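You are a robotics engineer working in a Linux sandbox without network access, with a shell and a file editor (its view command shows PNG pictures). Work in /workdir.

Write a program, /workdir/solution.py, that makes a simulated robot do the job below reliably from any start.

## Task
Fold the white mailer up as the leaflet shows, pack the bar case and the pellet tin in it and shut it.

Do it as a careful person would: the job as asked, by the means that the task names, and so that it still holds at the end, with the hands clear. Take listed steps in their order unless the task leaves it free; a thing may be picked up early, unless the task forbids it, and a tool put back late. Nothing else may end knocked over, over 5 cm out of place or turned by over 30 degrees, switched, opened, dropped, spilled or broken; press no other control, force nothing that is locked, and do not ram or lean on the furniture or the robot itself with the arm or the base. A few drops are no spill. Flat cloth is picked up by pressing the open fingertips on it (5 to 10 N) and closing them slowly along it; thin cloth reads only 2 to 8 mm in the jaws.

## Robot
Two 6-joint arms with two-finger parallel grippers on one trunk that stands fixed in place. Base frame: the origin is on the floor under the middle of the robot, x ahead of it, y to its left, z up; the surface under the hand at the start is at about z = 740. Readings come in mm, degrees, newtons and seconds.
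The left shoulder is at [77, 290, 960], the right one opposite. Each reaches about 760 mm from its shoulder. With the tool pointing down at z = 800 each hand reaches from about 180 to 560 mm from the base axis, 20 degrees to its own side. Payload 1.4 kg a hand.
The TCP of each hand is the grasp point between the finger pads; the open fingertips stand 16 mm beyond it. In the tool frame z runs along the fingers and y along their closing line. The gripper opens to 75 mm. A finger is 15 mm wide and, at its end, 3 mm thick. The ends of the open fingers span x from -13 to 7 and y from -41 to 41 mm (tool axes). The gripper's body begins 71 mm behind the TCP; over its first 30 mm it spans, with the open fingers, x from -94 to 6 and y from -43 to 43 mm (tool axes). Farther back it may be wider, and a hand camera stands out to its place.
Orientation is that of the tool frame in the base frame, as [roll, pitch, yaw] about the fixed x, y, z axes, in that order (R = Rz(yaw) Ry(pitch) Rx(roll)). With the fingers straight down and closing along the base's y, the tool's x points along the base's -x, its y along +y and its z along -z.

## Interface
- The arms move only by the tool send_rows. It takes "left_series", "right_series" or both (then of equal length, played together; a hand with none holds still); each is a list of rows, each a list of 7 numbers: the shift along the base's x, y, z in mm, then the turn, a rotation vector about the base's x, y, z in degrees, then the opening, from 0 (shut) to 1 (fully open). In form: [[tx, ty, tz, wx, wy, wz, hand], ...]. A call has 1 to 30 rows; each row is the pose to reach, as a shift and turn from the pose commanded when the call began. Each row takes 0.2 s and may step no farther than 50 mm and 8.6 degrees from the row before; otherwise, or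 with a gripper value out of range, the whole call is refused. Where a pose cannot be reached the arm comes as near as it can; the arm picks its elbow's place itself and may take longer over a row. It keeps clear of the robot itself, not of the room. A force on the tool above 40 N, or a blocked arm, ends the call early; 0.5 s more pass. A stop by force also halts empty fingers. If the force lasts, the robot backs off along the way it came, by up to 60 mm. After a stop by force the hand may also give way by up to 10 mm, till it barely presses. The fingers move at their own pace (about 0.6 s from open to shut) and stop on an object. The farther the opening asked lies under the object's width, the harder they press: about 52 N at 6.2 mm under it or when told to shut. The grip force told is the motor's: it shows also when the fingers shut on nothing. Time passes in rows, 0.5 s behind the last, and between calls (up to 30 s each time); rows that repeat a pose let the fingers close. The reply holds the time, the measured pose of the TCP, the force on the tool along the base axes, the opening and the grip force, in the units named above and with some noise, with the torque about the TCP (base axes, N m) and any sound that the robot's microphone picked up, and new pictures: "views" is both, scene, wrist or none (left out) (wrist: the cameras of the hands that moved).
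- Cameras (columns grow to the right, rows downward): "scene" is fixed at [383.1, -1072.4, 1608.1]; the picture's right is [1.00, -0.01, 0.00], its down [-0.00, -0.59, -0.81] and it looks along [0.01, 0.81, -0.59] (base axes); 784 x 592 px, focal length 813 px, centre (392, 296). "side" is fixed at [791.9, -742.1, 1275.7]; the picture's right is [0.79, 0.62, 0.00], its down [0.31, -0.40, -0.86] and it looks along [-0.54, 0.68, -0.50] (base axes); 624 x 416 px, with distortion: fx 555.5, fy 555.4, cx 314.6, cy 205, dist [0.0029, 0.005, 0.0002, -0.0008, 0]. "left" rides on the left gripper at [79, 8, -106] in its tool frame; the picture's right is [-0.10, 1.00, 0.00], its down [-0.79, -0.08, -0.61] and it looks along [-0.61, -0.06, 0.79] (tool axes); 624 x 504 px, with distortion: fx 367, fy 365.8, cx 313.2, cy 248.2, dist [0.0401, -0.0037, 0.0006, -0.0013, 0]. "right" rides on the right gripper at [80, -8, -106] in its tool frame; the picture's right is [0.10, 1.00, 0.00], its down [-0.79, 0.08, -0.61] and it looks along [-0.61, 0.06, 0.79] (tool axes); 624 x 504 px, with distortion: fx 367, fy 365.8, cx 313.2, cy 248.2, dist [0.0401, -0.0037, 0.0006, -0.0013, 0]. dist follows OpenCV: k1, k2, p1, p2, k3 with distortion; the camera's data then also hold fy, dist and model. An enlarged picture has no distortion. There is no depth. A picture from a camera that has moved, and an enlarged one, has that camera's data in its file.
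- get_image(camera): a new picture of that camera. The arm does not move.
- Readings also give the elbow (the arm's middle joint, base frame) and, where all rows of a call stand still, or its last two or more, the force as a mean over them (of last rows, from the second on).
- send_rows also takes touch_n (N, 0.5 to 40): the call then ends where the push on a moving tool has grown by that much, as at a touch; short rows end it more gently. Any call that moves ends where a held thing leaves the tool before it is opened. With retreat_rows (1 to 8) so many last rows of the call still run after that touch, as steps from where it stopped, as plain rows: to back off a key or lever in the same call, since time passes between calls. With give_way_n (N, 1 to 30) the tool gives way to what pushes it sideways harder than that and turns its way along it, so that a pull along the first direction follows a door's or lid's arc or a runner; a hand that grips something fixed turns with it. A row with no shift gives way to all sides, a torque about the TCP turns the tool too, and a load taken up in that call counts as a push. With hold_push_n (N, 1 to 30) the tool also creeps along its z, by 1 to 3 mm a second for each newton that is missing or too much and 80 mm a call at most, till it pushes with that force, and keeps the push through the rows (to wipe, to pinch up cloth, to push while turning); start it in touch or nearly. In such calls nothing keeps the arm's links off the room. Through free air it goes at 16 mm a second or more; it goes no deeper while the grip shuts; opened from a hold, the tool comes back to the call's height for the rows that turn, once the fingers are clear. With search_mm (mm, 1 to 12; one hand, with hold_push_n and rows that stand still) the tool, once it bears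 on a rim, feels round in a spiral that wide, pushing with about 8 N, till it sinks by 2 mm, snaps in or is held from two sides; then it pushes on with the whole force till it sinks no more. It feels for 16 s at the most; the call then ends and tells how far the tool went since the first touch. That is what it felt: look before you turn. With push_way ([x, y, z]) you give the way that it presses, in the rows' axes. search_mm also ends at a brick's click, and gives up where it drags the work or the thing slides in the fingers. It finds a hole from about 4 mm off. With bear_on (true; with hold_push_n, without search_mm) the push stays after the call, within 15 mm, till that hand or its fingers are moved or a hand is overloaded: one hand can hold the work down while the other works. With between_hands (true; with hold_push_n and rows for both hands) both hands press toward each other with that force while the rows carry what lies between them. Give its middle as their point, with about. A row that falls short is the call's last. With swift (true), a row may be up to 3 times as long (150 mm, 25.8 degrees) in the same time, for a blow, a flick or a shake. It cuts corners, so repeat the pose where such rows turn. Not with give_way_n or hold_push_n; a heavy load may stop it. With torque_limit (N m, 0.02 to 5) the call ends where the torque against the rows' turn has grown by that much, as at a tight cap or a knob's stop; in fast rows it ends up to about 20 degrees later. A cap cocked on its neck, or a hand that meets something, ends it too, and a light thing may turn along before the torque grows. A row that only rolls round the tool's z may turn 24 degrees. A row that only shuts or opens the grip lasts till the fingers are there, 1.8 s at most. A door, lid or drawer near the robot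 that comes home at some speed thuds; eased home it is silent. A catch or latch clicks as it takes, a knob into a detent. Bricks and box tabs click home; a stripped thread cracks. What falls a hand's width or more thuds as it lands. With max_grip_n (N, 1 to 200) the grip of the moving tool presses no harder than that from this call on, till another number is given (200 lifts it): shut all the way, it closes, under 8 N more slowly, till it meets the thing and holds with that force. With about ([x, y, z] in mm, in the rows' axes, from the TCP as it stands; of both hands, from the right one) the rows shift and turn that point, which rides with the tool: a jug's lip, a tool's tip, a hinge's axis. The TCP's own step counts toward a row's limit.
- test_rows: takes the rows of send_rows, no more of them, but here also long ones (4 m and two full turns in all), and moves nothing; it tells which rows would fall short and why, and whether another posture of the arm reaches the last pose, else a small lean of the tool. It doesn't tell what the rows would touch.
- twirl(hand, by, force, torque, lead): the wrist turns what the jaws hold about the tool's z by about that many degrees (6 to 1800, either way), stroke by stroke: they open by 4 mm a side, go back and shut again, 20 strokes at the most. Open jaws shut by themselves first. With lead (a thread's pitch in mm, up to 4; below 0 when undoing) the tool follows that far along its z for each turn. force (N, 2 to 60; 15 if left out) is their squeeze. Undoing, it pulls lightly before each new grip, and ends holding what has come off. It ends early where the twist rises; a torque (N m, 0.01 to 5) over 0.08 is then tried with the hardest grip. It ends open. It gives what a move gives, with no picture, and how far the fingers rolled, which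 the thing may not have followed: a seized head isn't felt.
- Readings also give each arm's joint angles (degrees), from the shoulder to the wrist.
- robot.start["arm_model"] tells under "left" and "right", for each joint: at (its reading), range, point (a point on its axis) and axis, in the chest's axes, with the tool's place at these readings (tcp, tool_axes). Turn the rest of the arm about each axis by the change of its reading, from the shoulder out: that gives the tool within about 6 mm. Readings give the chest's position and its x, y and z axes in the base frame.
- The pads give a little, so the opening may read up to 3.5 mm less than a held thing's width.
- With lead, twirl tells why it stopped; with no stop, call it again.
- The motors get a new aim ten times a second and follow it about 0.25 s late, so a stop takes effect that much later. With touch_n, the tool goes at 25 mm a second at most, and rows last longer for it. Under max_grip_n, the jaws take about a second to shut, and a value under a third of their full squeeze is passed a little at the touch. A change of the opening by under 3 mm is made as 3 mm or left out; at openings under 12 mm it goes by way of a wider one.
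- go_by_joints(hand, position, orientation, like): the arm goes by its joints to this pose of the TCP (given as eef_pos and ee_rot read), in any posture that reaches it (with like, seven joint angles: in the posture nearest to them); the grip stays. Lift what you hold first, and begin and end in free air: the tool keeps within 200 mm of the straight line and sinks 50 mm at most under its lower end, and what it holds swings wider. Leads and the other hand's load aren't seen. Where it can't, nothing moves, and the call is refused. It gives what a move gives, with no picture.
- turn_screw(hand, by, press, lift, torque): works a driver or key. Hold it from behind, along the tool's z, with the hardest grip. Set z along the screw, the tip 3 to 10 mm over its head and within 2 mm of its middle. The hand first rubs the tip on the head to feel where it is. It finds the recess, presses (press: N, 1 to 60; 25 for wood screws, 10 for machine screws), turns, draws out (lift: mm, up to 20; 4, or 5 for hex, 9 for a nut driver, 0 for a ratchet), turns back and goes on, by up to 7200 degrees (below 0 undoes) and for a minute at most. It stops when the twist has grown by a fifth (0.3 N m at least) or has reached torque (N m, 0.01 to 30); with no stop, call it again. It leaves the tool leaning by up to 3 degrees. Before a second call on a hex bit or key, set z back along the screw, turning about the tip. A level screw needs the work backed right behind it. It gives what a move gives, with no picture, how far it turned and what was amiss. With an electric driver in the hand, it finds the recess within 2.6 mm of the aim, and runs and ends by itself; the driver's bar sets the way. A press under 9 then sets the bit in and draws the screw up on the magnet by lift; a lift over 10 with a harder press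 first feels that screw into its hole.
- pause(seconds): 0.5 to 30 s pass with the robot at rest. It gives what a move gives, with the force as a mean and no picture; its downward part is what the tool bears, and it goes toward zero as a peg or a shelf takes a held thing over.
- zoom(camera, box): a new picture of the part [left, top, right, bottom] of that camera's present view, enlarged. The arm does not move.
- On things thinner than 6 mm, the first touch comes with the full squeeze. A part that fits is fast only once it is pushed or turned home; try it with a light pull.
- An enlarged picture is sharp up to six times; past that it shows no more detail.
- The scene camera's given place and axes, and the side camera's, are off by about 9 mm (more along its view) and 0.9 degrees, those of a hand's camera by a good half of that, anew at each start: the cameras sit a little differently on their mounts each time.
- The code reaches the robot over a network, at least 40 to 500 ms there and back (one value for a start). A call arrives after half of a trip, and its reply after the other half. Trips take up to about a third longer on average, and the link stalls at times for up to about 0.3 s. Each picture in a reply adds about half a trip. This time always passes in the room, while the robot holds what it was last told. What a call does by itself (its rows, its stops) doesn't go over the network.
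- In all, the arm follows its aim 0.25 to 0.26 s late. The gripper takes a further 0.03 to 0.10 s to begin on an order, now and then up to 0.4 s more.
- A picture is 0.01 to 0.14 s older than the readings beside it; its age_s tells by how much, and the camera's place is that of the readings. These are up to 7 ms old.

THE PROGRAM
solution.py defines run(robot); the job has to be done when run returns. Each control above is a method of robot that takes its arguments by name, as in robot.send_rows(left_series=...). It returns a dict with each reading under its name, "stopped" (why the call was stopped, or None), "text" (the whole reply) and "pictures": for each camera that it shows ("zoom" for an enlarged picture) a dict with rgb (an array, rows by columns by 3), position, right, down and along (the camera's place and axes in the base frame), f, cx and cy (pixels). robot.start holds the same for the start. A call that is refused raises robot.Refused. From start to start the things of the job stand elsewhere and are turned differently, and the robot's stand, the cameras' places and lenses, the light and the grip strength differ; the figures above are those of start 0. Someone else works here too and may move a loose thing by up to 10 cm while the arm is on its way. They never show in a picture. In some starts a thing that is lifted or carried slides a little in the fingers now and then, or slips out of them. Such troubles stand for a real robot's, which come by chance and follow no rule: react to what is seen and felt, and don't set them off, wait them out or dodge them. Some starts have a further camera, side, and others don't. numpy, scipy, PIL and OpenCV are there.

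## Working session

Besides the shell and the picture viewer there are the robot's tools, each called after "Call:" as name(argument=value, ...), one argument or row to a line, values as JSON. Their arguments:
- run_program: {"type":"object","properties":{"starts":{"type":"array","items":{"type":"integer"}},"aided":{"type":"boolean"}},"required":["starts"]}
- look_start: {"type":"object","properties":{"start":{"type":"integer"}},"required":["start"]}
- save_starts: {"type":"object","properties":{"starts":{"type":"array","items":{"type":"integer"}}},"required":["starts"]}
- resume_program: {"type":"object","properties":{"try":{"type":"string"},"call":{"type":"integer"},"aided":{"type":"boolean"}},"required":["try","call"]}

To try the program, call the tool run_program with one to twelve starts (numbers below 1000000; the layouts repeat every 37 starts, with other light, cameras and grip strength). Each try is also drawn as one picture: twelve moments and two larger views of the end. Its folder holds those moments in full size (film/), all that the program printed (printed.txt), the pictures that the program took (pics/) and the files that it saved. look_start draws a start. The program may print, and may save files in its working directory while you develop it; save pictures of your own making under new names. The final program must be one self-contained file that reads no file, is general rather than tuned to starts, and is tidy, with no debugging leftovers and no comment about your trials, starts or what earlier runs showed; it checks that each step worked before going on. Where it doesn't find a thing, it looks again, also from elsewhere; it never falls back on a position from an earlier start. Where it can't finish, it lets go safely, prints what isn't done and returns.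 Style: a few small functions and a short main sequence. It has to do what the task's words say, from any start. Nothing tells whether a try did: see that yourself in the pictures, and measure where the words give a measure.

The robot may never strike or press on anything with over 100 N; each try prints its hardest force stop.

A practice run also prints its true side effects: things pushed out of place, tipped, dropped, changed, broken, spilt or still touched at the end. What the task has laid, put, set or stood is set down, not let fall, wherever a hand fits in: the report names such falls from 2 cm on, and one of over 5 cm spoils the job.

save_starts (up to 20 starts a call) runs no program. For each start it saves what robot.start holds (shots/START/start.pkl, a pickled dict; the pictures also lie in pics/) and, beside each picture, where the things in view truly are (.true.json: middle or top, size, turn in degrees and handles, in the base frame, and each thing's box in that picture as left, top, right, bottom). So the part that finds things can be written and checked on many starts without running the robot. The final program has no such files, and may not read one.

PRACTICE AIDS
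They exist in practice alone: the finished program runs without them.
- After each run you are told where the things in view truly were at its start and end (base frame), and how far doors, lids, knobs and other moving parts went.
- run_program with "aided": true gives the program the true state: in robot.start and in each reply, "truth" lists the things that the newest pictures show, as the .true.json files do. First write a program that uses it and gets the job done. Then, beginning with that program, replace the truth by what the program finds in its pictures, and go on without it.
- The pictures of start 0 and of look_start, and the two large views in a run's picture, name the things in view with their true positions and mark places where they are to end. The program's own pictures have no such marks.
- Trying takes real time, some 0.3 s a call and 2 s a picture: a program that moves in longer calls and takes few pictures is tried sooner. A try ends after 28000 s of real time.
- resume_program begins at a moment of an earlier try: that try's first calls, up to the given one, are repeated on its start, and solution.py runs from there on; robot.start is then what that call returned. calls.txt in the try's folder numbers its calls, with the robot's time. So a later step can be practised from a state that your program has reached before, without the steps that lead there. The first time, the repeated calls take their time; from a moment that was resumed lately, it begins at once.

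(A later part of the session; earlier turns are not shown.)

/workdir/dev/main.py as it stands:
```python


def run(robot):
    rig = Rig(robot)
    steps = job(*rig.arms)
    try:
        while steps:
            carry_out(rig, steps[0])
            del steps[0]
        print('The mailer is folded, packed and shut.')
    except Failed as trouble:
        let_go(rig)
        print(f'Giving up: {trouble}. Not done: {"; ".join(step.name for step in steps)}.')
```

```bash
cd /workdir/dev && ls -la && wc -l core.py model.py see.py moves.py steps.py job.py main.py
```

```text
total 304
drwxr-xr-x  3 agent agent  4096 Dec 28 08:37 .
drwxr-xr-x 12 agent agent  4096 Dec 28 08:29 ..
-rw-r--r--  1 agent agent  4395 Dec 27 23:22 base.py
-rw-r--r--  1 agent agent 10618 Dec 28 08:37 core.py
-rw-r--r--  1 agent agent   714 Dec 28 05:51 cp.py
-rw-r--r--  1 agent agent  2658 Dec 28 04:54 debug.py
-rw-r--r--  1 agent agent  2582 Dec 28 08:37 devrun.py
-rw-r--r--  1 agent agent   443 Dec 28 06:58 ed.py
-rw-r--r--  1 agent agent  2352 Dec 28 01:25 errfit.py
-rw-r--r--  1 agent agent   413 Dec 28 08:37 final.py
-rw-r--r--  1 agent agent  4240 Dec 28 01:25 flat.py
-rw-r--r--  1 agent agent  1446 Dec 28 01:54 fr.py
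-rw-r--r--  1 agent agent  4485 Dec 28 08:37 job.py
-rw-r--r--  1 agent agent   943 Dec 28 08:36 jumps.py
-rw-r--r--  1 agent agent  1348 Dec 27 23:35 kin.py
-rw-r--r--  1 agent agent   483 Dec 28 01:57 lay.py
-rw-r--r--  1 agent agent   459 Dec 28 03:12 lg.py
-rw-r--r--  1 agent agent   789 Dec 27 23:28 logrobot.py
-rw-r--r--  1 agent agent   356 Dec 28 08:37 main.py
-rw-r--r--  1 agent agent   879 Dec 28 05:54 mk.py
-rwxr-xr-x  1 agent agent   105 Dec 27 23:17 mk.sh
-rw-r--r--  1 agent agent  5871 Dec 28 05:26 model.py
-rw-r--r--  1 agent agent   479 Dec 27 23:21 mont.py
-rw-r--r--  1 agent agent 13551 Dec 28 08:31 moves.py
drwxr-xr-x  2 agent agent  4096 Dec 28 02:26 old
-rw-r--r--  1 agent agent  1842 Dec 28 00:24 rect.py
-rw-r--r--  1 agent agent   724 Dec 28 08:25 roll.py
-rw-r--r--  1 agent agent  1360 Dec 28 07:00 rt.py
-rw-r--r--  1 agent agent  2399 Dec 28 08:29 rx.py
-rw-r--r--  1 agent agent 15293 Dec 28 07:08 see.py
-rw-r--r--  1 agent agent   221 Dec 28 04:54 seq.txt
-rw-r--r--  1 agent agent 19430 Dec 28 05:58 sim.py
-rw-r--r--  1 agent agent   571 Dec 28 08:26 st.py
-rw-r--r--  1 agent agent 24865 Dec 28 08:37 steps.py
-rw-r--r--  1 agent agent   443 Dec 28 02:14 t1.py
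-rw-r--r--  1 agent agent   371 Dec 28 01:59 t2.py
-rw-r--r--  1 agent agent   197 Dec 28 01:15 t3.py
-rw-r--r--  1 agent agent   741 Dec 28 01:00 t4.py
-rw-r--r--  1 agent agent   670 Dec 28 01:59 t5.py
-rw-r--r--  1 agent agent   953 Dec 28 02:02 t6.py
-rw-r--r--  1 agent agent   471 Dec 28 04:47 t7.py
-rw-r--r--  1 agent agent   772 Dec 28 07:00 te.py
-rw-r--r--  1 agent agent  1619 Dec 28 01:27 tips.py
-rw-r--r--  1 agent agent   922 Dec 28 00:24 top.py
-rw-r--r--  1 agent agent  1572 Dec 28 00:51 truthsee.py
-rw-r--r--  1 agent agent   889 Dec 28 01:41 v1.py
-rw-r--r--  1 agent agent  2162 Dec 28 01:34 v2.py
-rw-r--r--  1 agent agent   996 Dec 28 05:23 v3.py
-rw-r--r--  1 agent agent   660 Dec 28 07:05 vp.py
-rw-r--r--  1 agent agent  1973 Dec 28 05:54 vt.py
-rw-r--r--  1 agent agent     1 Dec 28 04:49 x.py
-rw-r--r--  1 agent agent    97 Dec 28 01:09 x1.py
-rw-r--r--  1 agent agent  1920 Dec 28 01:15 x2.py
-rw-r--r--  1 agent agent   454 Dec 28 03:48 x3.py
  239 core.py
  116 model.py
  248 see.py
  295 moves.py
  490 steps.py
   94 job.py
   13 main.py
 1495 total
```

```bash
cd /workdir/dev && cat steps.py
```

```text
# ---------------------------------------------------------------- folding

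class Crease:
    """A crease through point; out is the way that its flap lies before folding, toward the way that it folds."""

    def __init__(self, point, out, toward=UP):
        self.point, self.out, self.toward = point, out, toward
        self.axis = np.cross(out, toward)

    def along(self, angle):
        return cos(angle) * self.out + sin(angle) * self.toward

    def at(self, angle, radius):
        return self.point + radius * self.along(angle)

    def angle_of(self, point):
        return (np.degrees(np.arctan2((point - self.point) @ self.toward, (point - self.point) @ self.out)) + 90) % 360 - 90

    def hand(self, angle):
        """Tool axes with the fingers along the flap at this angle, pointing at the crease, and the camera toward the robot."""
        x, z = -np.sign(self.axis[0]) * self.axis, -self.along(angle)
        return np.column_stack([x, np.cross(z, x), z])

    @property
    def outer_finger(self):
        return 1 if self.hand(90)[:, 1] @ self.out > 0 else -1

    def push(self, angle, radius, axes, force, width=0, finger=0):
        """A fingertip on the flap's outer face, pushing square to it."""
        normal = self.along(angle + 90)
        return Aim(self.at(angle, radius) - 3 * normal, axes, width, force * normal, finger)


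def hands_for(rig, crease):
    """The hand on the flap's side, which works it, and the other one, which holds."""
    return rig.arms if crease.out[1] > 0 else rig.arms[::-1]


def carry_edge(rig, arm, crease, length, thrust, lift, top):
    """Nothing fits under a flat flap: a finger, set down by its edge, pushes against it and takes it up by friction."""
    height = arm.tip(arm.aim.finger)[2] - crease.point[2]
    edge = lambda angle, force: arm.aim._replace(point=crease.at(angle, length) + height * UP, force=force)
    rig.move(arm, edge(0, -crease.out - 3 * UP), edge(0, -thrust * crease.out - 3 * UP), step=10)
    status(rig, 'pushed')
    arc = lambda a: edge(a, -thrust * crease.along(a) + lift * min(1, a / 15) * crease.along(a + 90))
    rig.move(arm, *map(arc, np.linspace(0, top, 7)[1:]), step=12)
    status(rig, 'carried')
    rig.move(arm, edge(top, NONE), shifted(edge(top, NONE), 20 * crease.along(top)), step=20)


def sweep_over(rig, arm, crease, radius, most, pauses):
    """Pushes a wall over as far as it goes, the harder the more it lags, so that it springs back to nearly upright."""
    push = lambda a, force: crease.push(a, radius, crease.hand(np.interp(a, (50, 110, 150), (32, 44, 52))), force)
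    angle, force = 10, 4
    while force < 12 and angle < 140:
        goal = min(angle + 26, 155)
        rig.move(arm, *[push(a, force) for a in np.linspace(angle, goal, 4)[1:]], step=12)
        angle = crease.angle_of(arm.tip())
        force += max(-1, (goal - angle - 3) / 4)
    status(rig, f'swept {angle:.0f} {force:.1f}')
    rig.move(arm, push(148, 12), push(153, most), step=12)
    for _ in range(pauses):
        rig.robot.pause(seconds=28)
    status(rig, 'held')
    rig.move(arm, *[push(a, max(0, a - 90) / 20) for a in np.linspace(angle, 60, 5)], step=20)


def crack_lid(rig):
    box = rig.box
    lid = Crease(box.at(0, 115, HALF_CARD), box.y)
    worker, holder = hands_for(rig, lid)
    aims = {worker: Aim(box.at(0, 286), lid.hand(73), 75, -3 * UP, lid.outer_finger), holder: Aim(box.at(0, 20, 3), lid.hand(115), 0, -20 * UP)}
    rig.swing(*[(arm, raised(aim, 50)) for arm, aim in aims.items()])
    press(rig, aims)
    carry_edge(rig, worker, lid, 160, 9, 1.4, 52)
    rig.together({holder: [raised(holder.aim, z) for z in (2, 60)], worker: [raised(worker.aim, z) for z in (10, 20)]})
    status(rig, 'gap')


def fold_front(rig):
    """Presses on the raised lid, so that the blank tips up and a finger gets under the front wall, and sweeps that over."""
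    box = rig.box
    if box.folds['lid'] < 8:
        crack_lid(rig)
    front = Crease(box.at(35 * np.sign(box.x[0]), -54, HALF_CARD), -box.y)
    worker, holder = hands_for(rig, front)
    tip, before = Aim(box.at(0, 165, 3), front.hand(95), 0, -5 * UP), Aim(front.at(2, 85), front.hand(32))
    rig.swing((worker, raised(before, 50)), (holder, raised(tip, 90)))
    press(rig, {holder: tip, worker: before}, 50)
    status(rig, 'tipped')
    rig.move(worker, before._replace(point=front.at(4, 42)), step=15)
    hold = Aim(box.at(0, 22, 3), front.hand(122), 0, -20 * UP)
    rig.move(holder, raised(tip, 2), raised(tip, 70), raised(hold, 60))
    status(rig, 'dropped')
    press(rig, {holder: hold})
    status(rig, 'held')
    sweep_over(rig, worker, front, 49, 14, 1)
    draw_off(rig, holder, worker)
    status(rig, 'front free')


def fold_back(rig):
    box = rig.box
    back = Crease(box.at(0, 54, HALF_CARD), box.y)
    worker, holder = hands_for(rig, back)
    lid = Crease(box.at(0, 115, HALF_CARD), box.y)
    hold, before = Aim(box.at(0, -19, 3), back.hand(106), 0, -20 * UP), Aim(lid.at(2, 180), lid.hand(32))
    rig.swing((worker, raised(before, 70)), (holder, raised(hold, 90)))
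    press(rig, {holder: hold, worker: before})
    rig.move(worker, *[lid.push(a, r, before.axes, a / 70) for a, r in ((4, 140), (25, 130), (50, 120), (72, 110))], step=25)
    status(rig, 'lid up')
    rig.move(worker, *[lid.push(a, r, before.axes, 1.5) for a, r in ((72, 60), (70, 25))], back.push(10, 58, before.axes, 2), step=20)
    status(rig, 'under')
    sweep_over(rig, worker, back, 52, 15, 2)
    rig.together({worker: [shifted(worker.aim, 60 * box.y - 25 * UP), Aim(box.at(0, 290, 15), before.axes)], holder: [raised(hold, 2), raised(hold, 110)]})
    rig.move(worker, raised(worker.aim, 150), step=45)
    status(rig, 'back free')


def carry_box(rig, arm, goal):
    """Takes the box by its front wall and slides it to this x, y and yaw."""
    start, folds = rig.belief.values[:3], rig.belief.values[3:]
    goal = goal + (0, 0, 360 * round((start[2] - goal[2]) / 360))
    camera = min(-1, 1, key=lambda way: way * (rig.box.x + Mailer(np.r_[goal, folds]).x) @ vec(1, -arm.side, 0))
    places = [Mailer(np.r_[start + s * (goal - start), folds]) for s in np.linspace(0, 1, 5)]
    path = [Aim(box.on('front wall', 0, -82), tool(camera * box.x, camera * box.x, 20), 0) for box in places]
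    grip = within_reach(arm, path[0]._replace(width=50), raised(path[0], 80))[0]
    path = [aim._replace(axes=turn(UP, box.yaw - start[2]) @ grip.axes) for aim, box in zip(path, places)]
    above = within_reach(arm, shifted(grip, 30 * rig.box.y + 215 * UP))[0]
    rig.swing(*[(each, above if each is arm else rest_aim(each)) for each in rig.arms])
    rig.move(arm, raised(grip, 80), raised(grip, 20), grip, step=40)
    rig.move(arm, path[0], hold=4, max_grip_n=20)
    status(rig, 'gripped')
    rig.move(arm, *[raised(aim, 3) for aim in path], path[-1], step=20)
    rig.belief.values[:3] = goal
    status(rig, 'carried')
    rig.move(arm, path[-1]._replace(width=50), hold=1, max_grip_n=200)
    lift_off(rig, arm, by=110)


def face_box(rig):
    """Turns the box till its front is toward the robot."""
    carry_box(rig, rig.left if rig.box.y[1] > 0 else rig.right, vec(rig.station, 0, -90))


def faced(slack, skew):
    return lambda rig: abs(rig.box.centre[:2] - (rig.station + 5, 0)).max() < slack and rig.box.y[0] > cos(skew)


def outward(box, arm):
    return -arm.side * box.x


def hold_base(rig, arm, force):
    out = outward(rig.box, arm)
    return Aim(rig.box.at(0, 3, 3) + 35 * out, turn(rig.box.x, 9) @ tool(out, out, 23), 0, -force * UP)


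def ear_path(box, arm, wall, last):
    """The fingertips' way round an ear's crease. The springy wall gives way, first inward and then outward."""
    out, path, first = outward(box, arm), [], min(0, box.folds[f'{arm.name} {wall.split()[0]} ear'])
    for angle, radius, force in (first - 28, 72, 0), (first - 38, 39, 0), (first, 39, 1), *((a, 39, 2) for a in range(20, 140, 26)), (150, 39, last):
        bent = box.folded({wall: box.folds[wall] + np.interp(angle, (-50, 0, 50, 150), (0, 12, 10, -10))})
        ear = Crease(bent.on(wall, -95 * arm.side, 68 * PANELS[wall][2][1]), out, bent.frames[wall][0][:, 2])
        aim = ear.push(angle, radius, tool(-out - 0.2 * box.y, out, 32), force)
        path.append(aim._replace(point=vec(*aim.point[:2], max(aim.point[2], TABLE + 10))))
    return path


def fold_ears(rig, worker, holder):
    """Pushes the two ears on the worker's side round, far into the box."""
    box, hold = rig.box, hold_base(rig, holder, 11)
    out, paths = outward(box, worker), [ear_path(box, worker, wall + ' wall', last) for wall, last in (('front', 3.3), ('back', 4.5)) if box.folds[f'{worker.name} {wall} ear'] < 72]
    clear = lambda aim: shifted(aim, (170 - (aim.point - box.centre) @ out) * out + 3 * UP)
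    rig.swing((holder, raised(hold, 110)), (worker, raised(clear(paths[0][0]), 50)))
    press(rig, {holder: hold})
    for path in paths:
        rig.move(worker, clear(path[0]), *path[:2])
        rig.move(worker, *path[2:], step=12)
        status(rig, 'ear')
        rig.move(worker, *[shifted(aim, NONE) for aim in path[-2:3:-1]], clear(path[4]))
    draw_off(rig, holder, worker, by=100)


def right_back_wall(rig, arm):
    """Nudges the back wall upright, by the lid's wing, so that its ear goes under the side wall's top."""
    box, out = rig.box, outward(rig.box, arm)
    behind = lambda angle, beside: Aim(box.folded({'back wall': angle}).on('lid', -beside * arm.side, 165, -4), tool(-out, out, 55))
    rig.swing((arm, behind(60, 260)))
    rig.move(arm, behind(60, 100), *[behind(a, 100)._replace(force=-box.y) for a in (72, 84, 96)], step=40)
    status(rig, 'righted')
    rig.move(arm, behind(86, 100), behind(76, 110), step=10)
    rig.move(arm, behind(70, 260), step=45)


def side_creases(box, arm):
    """The creases at the foot and at the top of the upright side wall."""
    return [Crease(box.at(-98.2 * arm.side, y, HALF_CARD + z), outward(box, arm)) for y, z in ((-15, 0), (-5, 61))]


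def side_hand(crease, angle, back=20):
    """The hand at a side wall, leant toward the robot."""
    return turn((0, -1, 0), back) @ crease.hand(angle)


def grip_front(rig, holder, worker, waiting):
    """One hand takes the box by its front wall and holds that upright, while the other goes to wait at this aim."""
    box, out = rig.box.folded({'front wall': 86}), outward(rig.box, holder)
    grip = Aim(box.on('front wall', -40 * holder.side, -85), turn(box.x, 4) @ tool(out, out, 25), 50)
    rig.swing((holder, raised(grip, 80)), (worker, raised(waiting, 50)))
    rig.together({holder: [raised(grip, 20), grip], worker: [raised(waiting, 20), waiting]})
    rig.move(holder, grip._replace(width=0), hold=4, max_grip_n=30)
    if not 1 < holder.width < 7:
        raise Failed('the front wall was missed')
    return holder.aim


def hold_down(rig, holder, grip):
    """Presses the box onto the table by its front wall. It slides a little with the hand."""
    rig.move(holder, grip, grip._replace(force=-12 * UP), step=10)
    rig.belief.values[:2] += (holder.tip() - grip.point) @ rig.box.x * rig.box.x[:2]


def raise_side(rig, worker, holder):
    """Lifts the box by its front wall, to get a finger under the side wall, and pushes that upright."""
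    foot, _ = side_creases(rig.box, worker)
    before = Aim(foot.at(2, 150), foot.hand(35))
    grip = grip_front(rig, holder, worker, before)
    rig.move(holder, raised(grip, 28), step=10)
    rig.move(worker, before._replace(point=foot.at(2, 105)), step=20)
    hold_down(rig, holder, grip)
    status(rig, 'under')
    foot, _ = side_creases(rig.box, worker)
    radius = 105 if rig.box.folds[worker.name + ' outer wall'] < 25 else 80
    lift = lambda *angles: [foot.push(a, radius, side_hand(foot, 35 + a / 4, a / 5), 1.4, 0, -foot.outer_finger) for a in angles]
    if rig.box.folds[holder.name + ' outer wall'] < 80:
        rig.move(worker, *lift(15, 30, 45, 20), before._replace(point=foot.at(8, 170)))
        right_back_wall(rig, worker)
        rig.swing((worker, raised(before, 20)))
        rig.move(worker, raised(before, 4), before._replace(point=foot.at(5, 105)))
        status(rig, 'under')
    rig.move(worker, *lift(15, 30, 50, 70, 88), step=20)
    status(rig, 'up')


def straddle_side(rig, worker, holder):
    """Pushes a rolled side wall that has sprung back upright with one finger, and its inner wall down with the other."""
    def push(angle, radius, hand, width, force):
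        foot, _ = side_creases(rig.box, worker)
        return foot.push(angle, radius, side_hand(foot, hand), force, width, foot.outer_finger)
    start = rig.box.folds[worker.name + ' outer wall']
    waiting = raised(push(start - 20, 75, 40, 75, 0), 50)
    hold_down(rig, holder, grip_front(rig, holder, worker, waiting))
    if rig.box.folds[holder.name + ' outer wall'] < 80:
        right_back_wall(rig, worker)
        rig.swing((worker, waiting))
    rig.move(worker, push(start - 20, 70, 40, 75, 0), push(start - 15, 52, 40, 75, 0), push(start, 48, 40, 75, 2), step=15)
    status(rig, 'straddled')
    rig.move(worker, push(70, 48, 48, 70, 3), push(88, 48, 58, 58, 4), push(90, 44, 72, 48, 3), push(90, 34, 82, 44, 2), push(90, 26, 90, 42, 0), step=10)
    status(rig, 'up')


def roll_side(rig, worker):
    """One finger rolls the inner wall over the ears and down, while the other keeps the outer wall upright."""
    _, top = side_creases(rig.box, worker)
    inner = -top.outer_finger
    push = lambda angle, radius, hand, force, width=0: top.push(angle, radius, side_hand(top, hand), force, width, inner)

    def braced(angle, radius, hand, force):
        aim = push(angle, radius, hand, force)
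        return aim._replace(width=(top.point - aim.point) @ top.out / sin(hand), force=aim.force - 4 * top.out)
    rig.move(worker, push(95, 36, 52, 2, 10), push(110, 32, 48, 4, 25), push(135, 30, 44, 5, 55), step=15)
    rig.move(worker, *[braced(*stage) for stage in ((155, 30, 44, 5), (175, 30, 54, 5.5), (195, 33, 66, 5.5), (210, 37, 78, 5), (225, 42, 88, 4))], step=10)
    status(rig, 'over')
    if worker.tip(inner)[2] > TABLE + 50:
        raise Failed('the inner wall does not go down')


def latch_side(rig, arm):
    """Pinches the double wall and drags it down, till its tabs click into their slots."""
    _, top = side_creases(rig.box, arm)
    pinch, clicks = Aim(top.point - 5 * top.out - 39 * UP, side_hand(top, 90), 0, -2 * UP), rig.clicks
    rig.move(arm, pinch._replace(width=45), pinch._replace(width=25), hold=1)
    for grip, drag in (14, 24), (8, 22), (20, 27):
        rig.move(arm, pinch, hold=5, max_grip_n=200)
        status(rig, 'pinched')
        rig.move(arm, pinch, hold=2, max_grip_n=grip)
        rig.move(arm, pinch._replace(force=-drag * UP), hold=2, step=20)
        status(rig, 'dragged')
        rig.move(arm, raised(pinch, -8), raised(pinch, -8)._replace(width=22), hold=1)
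        if rig.clicks > clicks:
            break
        rig.move(arm, raised(pinch, 0)._replace(width=22))
    rig.move(arm, raised(pinch, -8)._replace(width=45))
    status(rig, 'opened')


def fold_side(rig, worker, holder):
    """Raises a side wall, rolls it over the ears and pinches it till its tabs are in."""
    if worker.name + ' side rolled' in rig.felt:
        straddle_side(rig, worker, holder)
    else:
        raise_side(rig, worker, holder)
        roll_side(rig, worker)
        rig.felt.add(worker.name + ' side rolled')
    latch_side(rig, worker)
    draw_off(rig, worker, by=100)
    rig.move(holder, raised(holder.aim, 0), raised(holder.aim, 0)._replace(width=30), hold=1, max_grip_n=200)
    draw_off(rig, holder, by=100)


# ---------------------------------------------------------------- packing and shutting

def regrip(rig, arm, item, camera, place):
    """Takes up the item where it lies in the box."""
    camera = turn(UP, place[2]) @ camera
    aim = Aim(rig.box.at(*place[:2], 7), tool(camera, camera, 15), item.width + 14)
    rig.swing((arm, raised(aim, 110)))
    rig.move(arm, raised(aim, 30), aim._replace(force=-UP), step=15)
    if not grip_item(rig, arm, item):
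        raise Failed('the fingers missed it')
    rig.move(arm, raised(arm.aim, 24), step=8)


def fetch(rig, arm, item, camera, x, y):
    """Brings the item to above this place in the box; gives the aim that sets it down there."""
    box, inside = rig.box, match_packed(rig.views, item, rig.box)
    rig.felt.discard(item.name + ' set down')
    rig.swing(*[(each, rest_aim(each)) for each in rig.arms])
    if inside is None:
        pick_up(rig, arm, item, rig.parked[item.name])
    else:
        regrip(rig, arm, item, camera, inside)
    grasp = arm.aim
    axes = turn(UP, np.degrees(np.arctan2(*camera[1::-1]) - np.arctan2(*grasp.axes[1::-1, 0]))) @ grasp.axes
    aim = Aim(box.at(x, y, 7), axes, 0)
    if inside is None:
        beside = shifted(aim, 200 * outward(box, arm))
        rig.move(arm, raised(grasp, 13), step=7)
        rig.swing((arm, raised(beside, 12)))
        rig.move(arm, raised(beside, 78), raised(aim, 78))
    status(rig, 'fetched')
    return aim


def pack_case(rig, arm):
    set_down(rig, arm, CASE, fetch(rig, arm, CASE, outward(rig.box, arm), 0, 9), 54)
    rig.felt.add(CASE.name + ' set down')
    status(rig, 'laid')
    draw_off(rig, arm, by=110)


def shove_case(rig, arm):
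    """Shoves the case up to the back wall, by opening the fingers between it and the front wall."""
    box, out = rig.box, outward(rig.box, arm)
    shove = Aim(box.at(0, -32, 8), tool(out, out, 15))
    rig.swing((arm, raised(shove, 110)), (rig.right, rest_aim(rig.right)))
    rig.move(arm, raised(shove, 25), shove, step=20)
    status(rig, 'before')
    rig.move(arm, shifted(shove, 16 * box.y)._replace(width=43), hold=1, step=5)
    status(rig, 'shoved')
    rig.move(arm, shifted(shove, 10 * box.y)._replace(width=20))
    draw_off(rig, arm, by=110)


def pack_tin(rig, arm):
    """Lowers the tin along the front wall, and slides it up to the case, so that it leaves room for the tuck flap."""
    box = rig.box
    aim = fetch(rig, arm, TIN, -box.y, 0, -16)
    front, back = shifted(aim, -12 * box.y), shifted(aim, 2 * box.y)
    rig.move(arm, raised(aim, 24), raised(front, 24), raised(front, 8), raised(back, 3), step=12)
    status(rig, 'in')
    set_down(rig, arm, TIN, back, 66)
    rig.felt.add(TIN.name + ' set down')
    status(rig, 'laid')
    draw_off(rig, arm, by=110)


def hand_beside(up, out, lean, camera):
    """Tool axes in the plane of a panel, leant from up toward out, with the camera inward (1) or outward (-1)."""
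    x, z = camera * (sin(lean) * up - cos(lean) * out), -cos(lean) * up - sin(lean) * out
    return np.column_stack([x, np.cross(z, x), z])


def hold_floor(rig, arm):
    """Presses the packed box down, beside the tin."""
    box, out = rig.box, outward(rig.box, arm)
    return Aim(box.at(0, -7, 3) + 45 * out, turn(box.x, 19) @ tool(out, out, 25), 0, -11 * UP)


def fold_tuck(rig, worker, holder):
    """Grips the tuck flap from the side and rolls it over, while the lid is bent back to keep the hand within its range."""
    box, out, hold = rig.box, outward(rig.box, worker), hold_floor(rig, holder)

    def grip(angle, lid):
        bent = box.folded({'lid': lid + 90 - box.folds['back wall']})
        tuck = Crease(bent.on('lid', -35 * worker.side, 219.5), *bent.frames['lid'][0].T[1:])
        return Aim(tuck.at(angle, 25), hand_beside(tuck.along(angle), out, 68, -1))
    path = [grip(angle, -15 - 0.3 * angle) for angle in np.linspace(box.folds['tuck flap'], 108, 7)]
    first, last = path[0]._replace(point=box.on('tuck flap', -35 * worker.side, 245), width=65), path[-2]._replace(width=40)
    beside, first = within_reach(worker, shifted(first, 75 * out), first)
    rig.swing((holder, raised(hold, 130)), (worker, beside))
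    press(rig, {holder: hold})
    rig.move(worker, first, path[0]._replace(width=30), step=20)
    rig.move(worker, path[0], hold=3, max_grip_n=30)
    status(rig, 'gripped')
    rig.move(worker, *path, hold=2, step=15)
    status(rig, 'rolled')
    rig.move(worker, path[-2], last, shifted(last, 75 * out), step=20, max_grip_n=200)
    status(rig, 'let go')
    draw_off(rig, holder, worker, by=90)


def fold_wing(rig, worker, holder):
    """Grips a wing and rolls it forward; then pushes it on with one finger, the other behind the lid, and pinches it nearly flat."""
    box, out, hold = rig.box, outward(rig.box, worker), hold_floor(rig, holder)
    rest = box.folds['lid'] + box.folds['back wall'] - 90
    upright = max(rest, -12)

    def wing_at(lid):
        bent = box.folded({'lid': lid + 90 - box.folds['back wall']})
        up, inward = bent.frames['lid'][0].T[1:]
        return Crease(bent.on('lid', -86.8 * worker.side, 170), out, inward), up

    def grip(angle, lid, width=0):
        wing, up = wing_at(lid)
        return Aim(wing.at(angle, 24), hand_beside(up, wing.along(angle), 58, -1), width)

    def push(angle, lid, force, width):
        wing, up = wing_at(lid)
        axes = hand_beside(up, out, 50, 1)
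        return within_reach(worker, wing.push(angle, 36, axes, force, width, np.sign(axes[:, 1] @ wing.toward)))[0]
    first = grip(box.folds[worker.name + ' lid wing'], upright, 60)._replace(point=grip(box.folds[worker.name + ' lid wing'], rest).point)
    rig.swing((holder, raised(hold, 130)), (worker, within_reach(worker, backed(first, 70))[0]))
    press(rig, {holder: hold})
    path = [grip(angle, upright) for angle in np.linspace(box.folds[worker.name + ' lid wing'], 90, 6)]
    rig.move(worker, *within_reach(worker, first), path[0]._replace(width=30), step=20)
    rig.move(worker, path[0], hold=3, max_grip_n=30)
    status(rig, 'gripped')
    rig.move(worker, *path, step=15)
    status(rig, 'rolled')
    rig.move(worker, grip(65, upright), grip(45, upright), grip(40, upright, 45), backed(grip(40, upright, 45), 70), step=25, max_grip_n=200)
    status(rig, 'let go')
    path = [push(*stage) for stage in ((20, rest, 0, 20), (50, rest + 3, 1, 35), (75, rest + 5, 2, 55), (100, rest + 3, 3, 55),
                                       (125, (rest + upright) / 2, 3, 45), (150, upright, 2, 28))]
    rig.swing((worker, within_reach(worker, shifted(path[0], 55 * out))[0]))
    rig.move(worker, *path, push(172, upright, 0, 8), hold=5, step=12)
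    status(rig, 'pinched')
    last = push(85, upright, 0, 75)
    rig.move(worker, push(150, upright, 0, 35), push(120, upright, 0, 65), last, *within_reach(worker, backed(last, 50)), step=25)
    status(rig, 'let go')
    draw_off(rig, holder, by=110)


def shut_lid(rig, worker, holder):
    """One finger draws the lid down by the tuck flap and, while the other hand backs the box, pushes the flap in behind
    the front wall. The second finger then presses the lid home."""
    box, out = rig.box.folded({'back wall': 90}), outward(rig.box, worker)
    hand = lambda pitch: turn(box.x, pitch) @ tool(out, out, 25)
    front, start = -np.sign(hand(0)[:, 1] @ box.y), box.folds['lid']

    def on_tuck(lid, tuck, back, down):
        point = box.folded({'lid': lid, 'tuck flap': tuck}).on('tuck flap', 0, 258, -3)
        return within_reach(worker, Aim(point, hand(np.interp(lid + tuck, (40, 110), (0, 30))), 50, back * box.y - down * UP, front))[0]

    def check(slack):
        status(rig, 'lid')
        if worker.tip(worker.aim.finger)[2] > worker.aim.point[2] + slack:
            raise Failed('the lid does not come down')
    on_lid = lambda lid, pitch, back, down: Aim(box.folded({'lid': lid}).on('lid', 0, 175, -3), hand(pitch), 50, back * box.y - down * UP, -front)
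    backing = lambda gap, force: Aim(box.at(0, 58 + gap, 42), turn(box.x, -16) @ tool(-out, -out, 50), 0, -force * box.y)
    aside = within_reach(holder, shifted(backing(20, 0), 90 * UP - 190 * out))[0]
    first = on_tuck(start, box.folds['tuck flap'], 0, 0)._replace(point=rig.box.on('tuck flap', 0, 258, -4))
    rig.swing((worker, within_reach(worker, raised(first, 35))[0]), (holder, aside))
    rig.move(worker, first, *[on_tuck(*stage) for stage in ((-5, 66, 0, 1), (10, 76, 0, 2), (24, 82, 0.5, 2.5), (36, 84, 1, 2.5)) if stage[0] > start], step=12)
    check(14)
    rig.move(holder, shifted(backing(15, 0), -130 * out), backing(15, 0), backing(0, 0), step=25)
    for lid, tuck, force in (40, 95, 3), (44, 108, 5), (47, 116, 6.5), (56, 116, 6.5), (64, 114, 6):
        rig.together({worker: [on_tuck(max(lid, start - 6), tuck, force, 2.5)], holder: [backing(0, force)]}, step=8)
        check(18)
    rig.together({worker: [on_lid(74, 16, 3, 5), on_lid(83, 4, 0, 9)], holder: [backing(0, 3), backing(15, 0)]}, step=8)
    check(10)
    rig.move(holder, shifted(backing(15, 0), -130 * out), aside)
    rig.move(worker, on_lid(92, -6, 0, 15), step=8)
    rig.robot.pause(seconds=20)
    check(9)
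    rig.felt.add('lid home')
    draw_off(rig, worker)
```

```bash
cd /workdir/dev && cat core.py model.py
```

```text
"""Folds a roll-end mailer from its flat blank, packs the bar case and the pellet tin, and shuts it."""
from collections import namedtuple
from contextlib import suppress
from copy import deepcopy

import cv2
import numpy as np
from scipy.spatial.transform import Rotation

TABLE = 740.0
UP, NONE = np.array([0.0, 0.0, 1.0]), np.zeros(3)
COMPLIANCE = np.array([0.8, 0.77, 0.75, 5.2, 6.0, 6.0])  # of the joints, degrees per N m
FRICTION = np.array([0.2, 0.36, 0.35, 0.3, 0.3, 0.25])  # by so many degrees a joint trails its command
JOINTS = [0, 1, 3, 4, 5, 6]  # the readings list one more joint, which is fixed
TRIES = 4  # for each step of the job


class Failed(Exception):
    """A step of the job could not be done."""


# ---------------------------------------------------------------- geometry

def vec(*values):
    return np.array(values, float)


def unit(v):
    return np.asarray(v, float) / np.linalg.norm(v)


def cos(degrees):
    return np.cos(np.radians(degrees))


def sin(degrees):
    return np.sin(np.radians(degrees))


def turn(axis, degrees):
    x, y, z = unit(axis)
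    k = np.array([[0, -z, y], [z, 0, -x], [-y, x, 0]])
    return np.eye(3) + sin(degrees) * k + (1 - cos(degrees)) * k @ k


def rotvec(matrix):
    return np.degrees(Rotation.from_matrix(matrix).as_rotvec())


def from_rotvec(degrees):
    return Rotation.from_rotvec(np.radians(degrees)).as_matrix()


def heading(degrees):
    return vec(cos(degrees), sin(degrees), 0)


def tool(camera, lean=None, tilt=0):
    """Fingers down with the camera on the given side, then the wrist leant over by tilt toward lean."""
    x = unit(camera)
    upright = np.column_stack([x, np.cross(-UP, x), -UP])
    return turn(np.cross(UP, lean), tilt) @ upright if tilt else upright


# ---------------------------------------------------------------- arms

# The end of a finger (+1 or -1 along the tool's y; 0 is midway between them) at point, pushing with force.
Aim = namedtuple('Aim', 'point axes width force finger torque', defaults=(0.0, NONE, 0, NONE))


def fingertip(width, finger):
    return vec(0, finger * (width / 2 + 1), 16)


class Arm:
    def __init__(self, name, start):
        model, chest = start['arm_model'][name], vec(*start['chest position'])
        self.name = name
        self.side = 1 if name == 'left' else -1
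        self.zero, self.limits = np.array(model['at'])[JOINTS], np.array(model['range'])[JOINTS]
        self.pivots = np.array(model['point'])[JOINTS] + chest
        self.axes = np.array(model['axis'])[JOINTS]
        self.tcp, self.tool_axes = model['tcp'] + chest, np.array(model['tool_axes']).T
        self.offsets = np.zeros(6)  # true joint angles less their readings
        self.read(start)
        self.command = self.reading
        self.aim, self.wanted, self.travel = self.present_aim(), self.joints, np.zeros(6)

    def read(self, reply):
        rotation = Rotation.from_euler('xyz', reply[self.name + '_ee_rot'], degrees=True).as_matrix()
        self.width = reply[self.name + '_gripper_width']
        self.reading = (vec(*reply[self.name + '_eef_pos']), rotation, self.width)
        self.joints = np.array(reply[self.name + '_joint angles'])[JOINTS]
        self.force = -vec(*reply.get(self.name + '_mean force', reply[self.name + '_ft_force']))

    def halt(self):
        """Takes the pose that the hand has got to for its command, as the robot does after a stop."""
        self.command = (*self.reading[:2], self.command[2])

    def present_aim(self):
        return Aim(self.tip(), self.forward(self.joints + self.offsets)[1], self.command[2])

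    def tip(self, finger=0):
        position, rotation, _ = self.forward(self.joints + self.offsets)
        return position + rotation @ fingertip(self.width, finger)

    def forward(self, joints):
        """The TCP, the tool's axes and the Jacobian (mm and radians) at these joint angles."""
        rotation, shift, pivots, axes = np.eye(3), np.zeros(3), [], []
        for pivot, axis, angle in zip(self.pivots, self.axes, joints - self.zero):
            pivots.append(rotation @ pivot + shift)
            axes.append(rotation @ axis)
            rotation = rotation @ turn(axis, angle)
            shift = pivots[-1] - rotation @ pivot
        position = rotation @ self.tcp + shift
        jacobian = np.vstack([np.cross(axes, position - pivots).T, np.transpose(axes)])
        return position, rotation @ self.tool_axes, jacobian

    def solve(self, position, rotation):
        """Joint angles, wrist up, that come nearest to this pose, and by how many mm they miss it."""
        reach = position - self.pivots[0]
        joints = vec(-self.side * np.degrees(np.arctan2(reach[1], reach[0])), 35, 105, 50, 90, 0)
        scale = vec(1, 1, 1, 200, 200, 200)
        for _ in range(60):
            at, axes, jacobian = self.forward(joints)
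            error = np.r_[position - at, np.radians(rotvec(rotation @ axes.T))] * scale
            if np.linalg.norm(error) < 0.02:
                break
            jacobian = jacobian * scale[:, None]
            step = np.degrees(np.linalg.solve(jacobian.T @ jacobian + 4 * np.eye(6), jacobian.T @ error))
            joints = np.clip(joints + step * min(1, 30 / abs(step).max()), *self.limits.T)
        return joints, np.linalg.norm(error)

    def reaches(self, aim):
        """Whether the arm gets to this aim with something to spare, its camera clear of the table and the robot's platform."""
        position = aim.point - aim.axes @ fingertip(aim.width, aim.finger)
        joints, miss = self.solve(position + 12 * unit(position - self.pivots[1]), aim.axes)
        x, _, z = position + aim.axes @ vec(102, 8 * self.side, -108)
        return miss < 0.5 and (abs(joints[:, None] - self.limits) > 5).all() and z > TABLE + 25 and (x > 150 or z > 930)

    def lead_to(self, aim):
        """Joint angles to command for the next aim: the soft joints must be led past it, for its force and their friction."""
        offset = aim.axes @ fingertip(aim.width, aim.finger)
        joints, miss = self.solve(aim.point - offset, aim.axes)
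        if miss > 5:
            raise Failed(f'the {self.name} hand cannot reach {np.round(aim.point)}')
        torque = self.forward(joints)[2].T @ np.r_[aim.force, np.cross(offset, aim.force) + aim.torque] / 1000
        self.aim, self.wanted, self.travel = aim, joints, np.clip(self.travel + (joints - self.wanted) / 0.2, -1, 1)
        return joints - self.offsets + torque * COMPLIANCE + self.travel * FRICTION

    def pose(self, joints):
        return (*self.forward(joints)[:2], self.aim.width)


def pose_gap(a, b):
    return np.linalg.norm(b[0] - a[0]), np.linalg.norm(rotvec(b[1] @ a[1].T)), abs(b[2] - a[2])


def between(a, b, share):
    rotation = from_rotvec(share * rotvec(b[1] @ a[1].T)) @ a[1]
    return a[0] + share * (b[0] - a[0]), rotation, a[2] + share * (b[2] - a[2])


class Rig:
    """Both arms, moved through lists of aims."""

    def __init__(self, robot):
        self.robot = robot
        self.arms = self.left, self.right = Arm('left', robot.start), Arm('right', robot.start)
        self.belief, self.views, self.clicks = Belief(), [], 0
        self.station = None  # how far ahead the middle of the box is to stand
        self.parked = {}  # where each item was put aside
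        self.felt = set()  # what the hands have felt to be done

    @property
    def box(self):
        return Mailer(self.belief.values)

    def note(self, reply):
        self.left.read(reply)
        self.right.read(reply)
        self.clicks += (reply.get('heard') or '').count('click')
        return reply

    def play(self, poses, hold=0, **options):
        """Sends each arm its list of poses, one a row."""
        count = max(map(len, poses.values())) + hold
        poses = {arm: rows + rows[-1:] * (count - len(rows)) for arm, rows in poses.items()}
        for first in range(0, count, 30):
            series = {arm.name + '_series': [
                [*map(float, p - arm.command[0]), *map(float, rotvec(r @ arm.command[1].T)), float(w / 75)]
                for p, r, w in rows[first:first + 30]] for arm, rows in poses.items()}
            try:
                reply = self.note(self.robot.send_rows(**series, **options))
            except self.robot.Refused as refusal:
                raise Failed(f'a move was refused: {refusal}') from None
            for arm, rows in poses.items():
                arm.command = rows[first:first + 30][-1]
            if reply['stopped']:
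                for arm in self.arms:
                    arm.halt()
                raise Failed('a move was stopped: ' + str(reply['stopped']))

    def together(self, aims, step=30, **options):
        """Takes each arm along straight lines through its aims, in steps of at most this many mm."""
        rows = {arm: [arm.command] for arm in aims}
        for stage in zip(*aims.values()):
            legs = {arm: (rows[arm][-1], arm.pose(arm.lead_to(aim))) for arm, aim in zip(aims, stage)}
            count = max(1, *(int(np.ceil(np.divide(pose_gap(*leg), (step, 8, 25)).max())) for leg in legs.values()))
            for arm, leg in legs.items():
                rows[arm] += [between(*leg, (i + 1) / count) for i in range(count)]
        self.play({arm: poses[1:] for arm, poses in rows.items()}, **options)

    def move(self, arm, *aims, **options):
        self.together({arm: aims}, **options)

    def swing_rows(self, arm, aim):
        """Rows through free air that turn every joint evenly, so that none meets its limit on the way."""
        first, last = arm.solve(*arm.command[:2])[0], arm.lead_to(aim)
        fine = [arm.pose(first + s * (last - first)) for s in np.linspace(0, 1, 121)]
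        floor = min(fine[0][0][2], fine[-1][0][2])
        fine = [(vec(p[0], p[1], max(p[2], floor)), r, w) for p, r, w in fine]
        rows = [arm.command]
        for pose, following in zip(fine, fine[1:]):
            shift, angle, _ = pose_gap(rows[-1], following)
            if shift > 48 or angle > 8.4:
                rows.append(pose)
        return rows[1:] + fine[-1:]

    def swing(self, *pairs):
        """Takes each (arm, aim) through free air, all at once."""
        for _ in range(2):
            self.play({arm: self.swing_rows(arm, aim) for arm, aim in pairs}, hold=1)
            pairs = [(arm, aim) for arm, aim in pairs if np.greater(pose_gap(arm.command, arm.reading)[:2], (15, 5)).any()]
            if not pairs:
                return
            for arm, _ in pairs:
                arm.halt()
        raise Failed(f'the {pairs[0][0].name} arm fell short of its aim')


# ---------------------------------------------------------------- the mailer

def mirrored(points, x=1, y=1):
    return [(px * x, py * y) for px, py in points]


def both_halves(points, x=1, y=1):
    return points + mirrored(points, x, y)[::-1]


def panel_table():
    """Name: parent, a point of the crease, the way out from it, outline. Flat blank, mm, x to the right, y to the lid."""
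    notch = [(11 * cos(a), 11 * sin(a) - 115) for a in (0, 35, 70)]
    tuck = [(57.5 + 25 * cos(a), 250 + 25 * sin(a)) for a in (0, 22, 45, 68, 90)]
    ear = [(95, 57.5), (141, 57.5), (145, 61.5), (145, 97.5), (120, 111.5), (95, 113)]
    wing = [(86.8, 118.5), (97, 120.5), (110, 127.5), (122, 138.5), (139, 162.5), (139, 195.5), (86.8, 213.5)]
    inner = [(166.1, 51.5), (225, 48.7), (225, 38.5), (228, 37), (228, 20), (225, 18.5)]
    table = {'base': (None, (0, 0), (1, 0), both_halves([(98.2, -54), (98.2, 54)], x=-1)),
             'front wall': ('base', (0, -54), (0, -1), both_halves([(95, -54), (95, -115)] + notch, x=-1)),
             'back wall': ('base', (0, 54), (0, 1), both_halves([(95, 54), (95, 115)], x=-1)),
             'lid': ('back wall', (0, 115), (0, 1), both_halves([(86.8, 115), (86.8, 219.5)], x=-1)),
             'tuck flap': ('lid', (0, 219.5), (0, 1), both_halves([(82.5, 219.5)] + tuck, x=-1))}
    for side, s in ('right', 1), ('left', -1):
        for name, parent, y, outline in (
                ('front ear', 'front wall', -85, mirrored(ear, y=-1)), ('back ear', 'back wall', 85, ear),
                ('lid wing', 'lid', 166, wing), ('outer wall', 'base', 0, both_halves([(98.2, 55.5), (159.3, 55.5)], y=-1)),
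                ('wall top', side + ' outer wall', 0, both_halves([(159.3, 52), (166.1, 52)], y=-1)),
                ('inner wall', side + ' wall top', 0, both_halves(inner, y=-1))):
            table[f'{side} {name}'] = (parent, (outline[0][0] * s, y), (s, 0), mirrored(outline, x=s))
    return table


HALF_CARD = 1.5
PANELS = panel_table()
SLOTS = [mirrored([(89.5, 17), (92.8, 17), (92.8, 40), (89.5, 40)], x, y) for x in (1, -1) for y in (1, -1)]
HINGES = list(PANELS)[1:]
FOLD_RANGES = {'front wall': (0, 108), 'back wall': (0, 108), 'outer wall': (0, 96), 'lid': (-56, 96), 'flap': (-8, 112),
               'ear': (-56, 112), 'wing': (-8, 124)}
CORNERS = [mirrored(pair, x) for x in (1, -1) for pair in (  # inner corners of the blank that face each other
    [(91, 221), (-152, -62)], [(152, 62), (-152, -62)], [(91, 221), (0, -109)])]


def panel_map():
    """The flat blank as a picture of panel numbers, two pixels a mm."""
    numbers = np.full((1200, 1200), 255, np.uint8)
    for number, outline in [*enumerate(panel[3] for panel in PANELS.values()), *((255, slot) for slot in SLOTS)]:
        cv2.fillPoly(numbers, [np.int32(np.round(2 * np.array(outline) + 600))], number)
    return numbers


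def panel_at(points):
    columns, rows = np.clip(np.round(2 * points[..., :2] + 600), 0, 1199).astype(int).T
    return PANEL_MAP[rows, columns].T


def edge_points():
    """Points along all edges of the panels: the panel's number, the point, the way out, and whether it is a cut edge."""
    found = []
    outlines = [(number, panel[3], 1) for number, panel in enumerate(PANELS.values())] + [(0, slot, -1) for slot in SLOTS]
    for number, outline, way in outlines:
        corners = np.array([(*corner, 0) for corner in outline])
        way *= np.sign(cv2.contourArea(np.float32(outline), True))
        for a, b in zip(corners, np.roll(corners, -1, 0)):
            count = max(1, int(np.linalg.norm(b - a) / 4))
            found += [(number, a + (b - a) * (i + 0.5) / count, way * unit(np.cross(b - a, UP))) for i in range(count)]
    numbers, points, outward = map(np.array, zip(*found))
    return numbers, points, outward, panel_at(points + outward) == 255


def lineage(name):
    return [name] + lineage(PANELS[name][0]) if name else []


PANEL_MAP = panel_map()
EDGES = edge_points()
MOVES_WITH = np.array([[hinge in lineage(name) for hinge in HINGES] for name in PANELS])


class Mailer:
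    """The mailer with its base at x, y and yaw, and its creases folded by these angles."""

    def __init__(self, values):
        self.centre, self.yaw = vec(values[0], values[1], TABLE), values[2]
        self.axes = turn(UP, self.yaw)
        self.x, self.y = self.axes.T[:2]
        self.folds = dict(zip(HINGES, values[3:]))
        self.frames, self.hinges = {'base': (self.axes, self.at(0, 0, HALF_CARD))}, []
        for name, angle in self.folds.items():
            parent, crease, out, _ = PANELS[name]
            axes, shift = self.frames[parent]
            crease, axis = vec(*crease, 0), vec(out[1], -out[0], 0)
            own = axes @ turn(axis, angle)
            self.frames[name] = own, shift + (axes - own) @ crease
            self.hinges.append((shift + axes @ crease, axes @ axis))

    def folded(self, folds):
        return Mailer(np.r_[self.centre[:2], self.yaw, list((self.folds | folds).values())])

    def at(self, x, y, z=0):
        return self.centre + self.axes @ vec(x, y, z)

    def on(self, panel, x, y, z=0):
        """Where the point x, y of the flat blank has got to, z above the middle of the card."""
        axes, shift = self.frames[panel]
        return shift + axes @ vec(x, y, z)

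    def cover(self, eye, points):
        """How far the first panel on each line of sight lies in front of its point (very negative: there is none)."""
        axes, shifts = map(np.array, zip(*self.frames.values()))
        start = np.einsum('kij,ki->kj', axes, eye - shifts)[:, None]
        way = (points - eye) @ axes
        share = -start[..., 2] / (way[..., 2] + 1e-9)
        hit = (panel_at(start + share[..., None] * way) == np.arange(len(axes))[:, None]) & (share > 0)
        return np.where(hit, 1 - share, -9).max(0) * np.linalg.norm(points - eye, axis=1)
```

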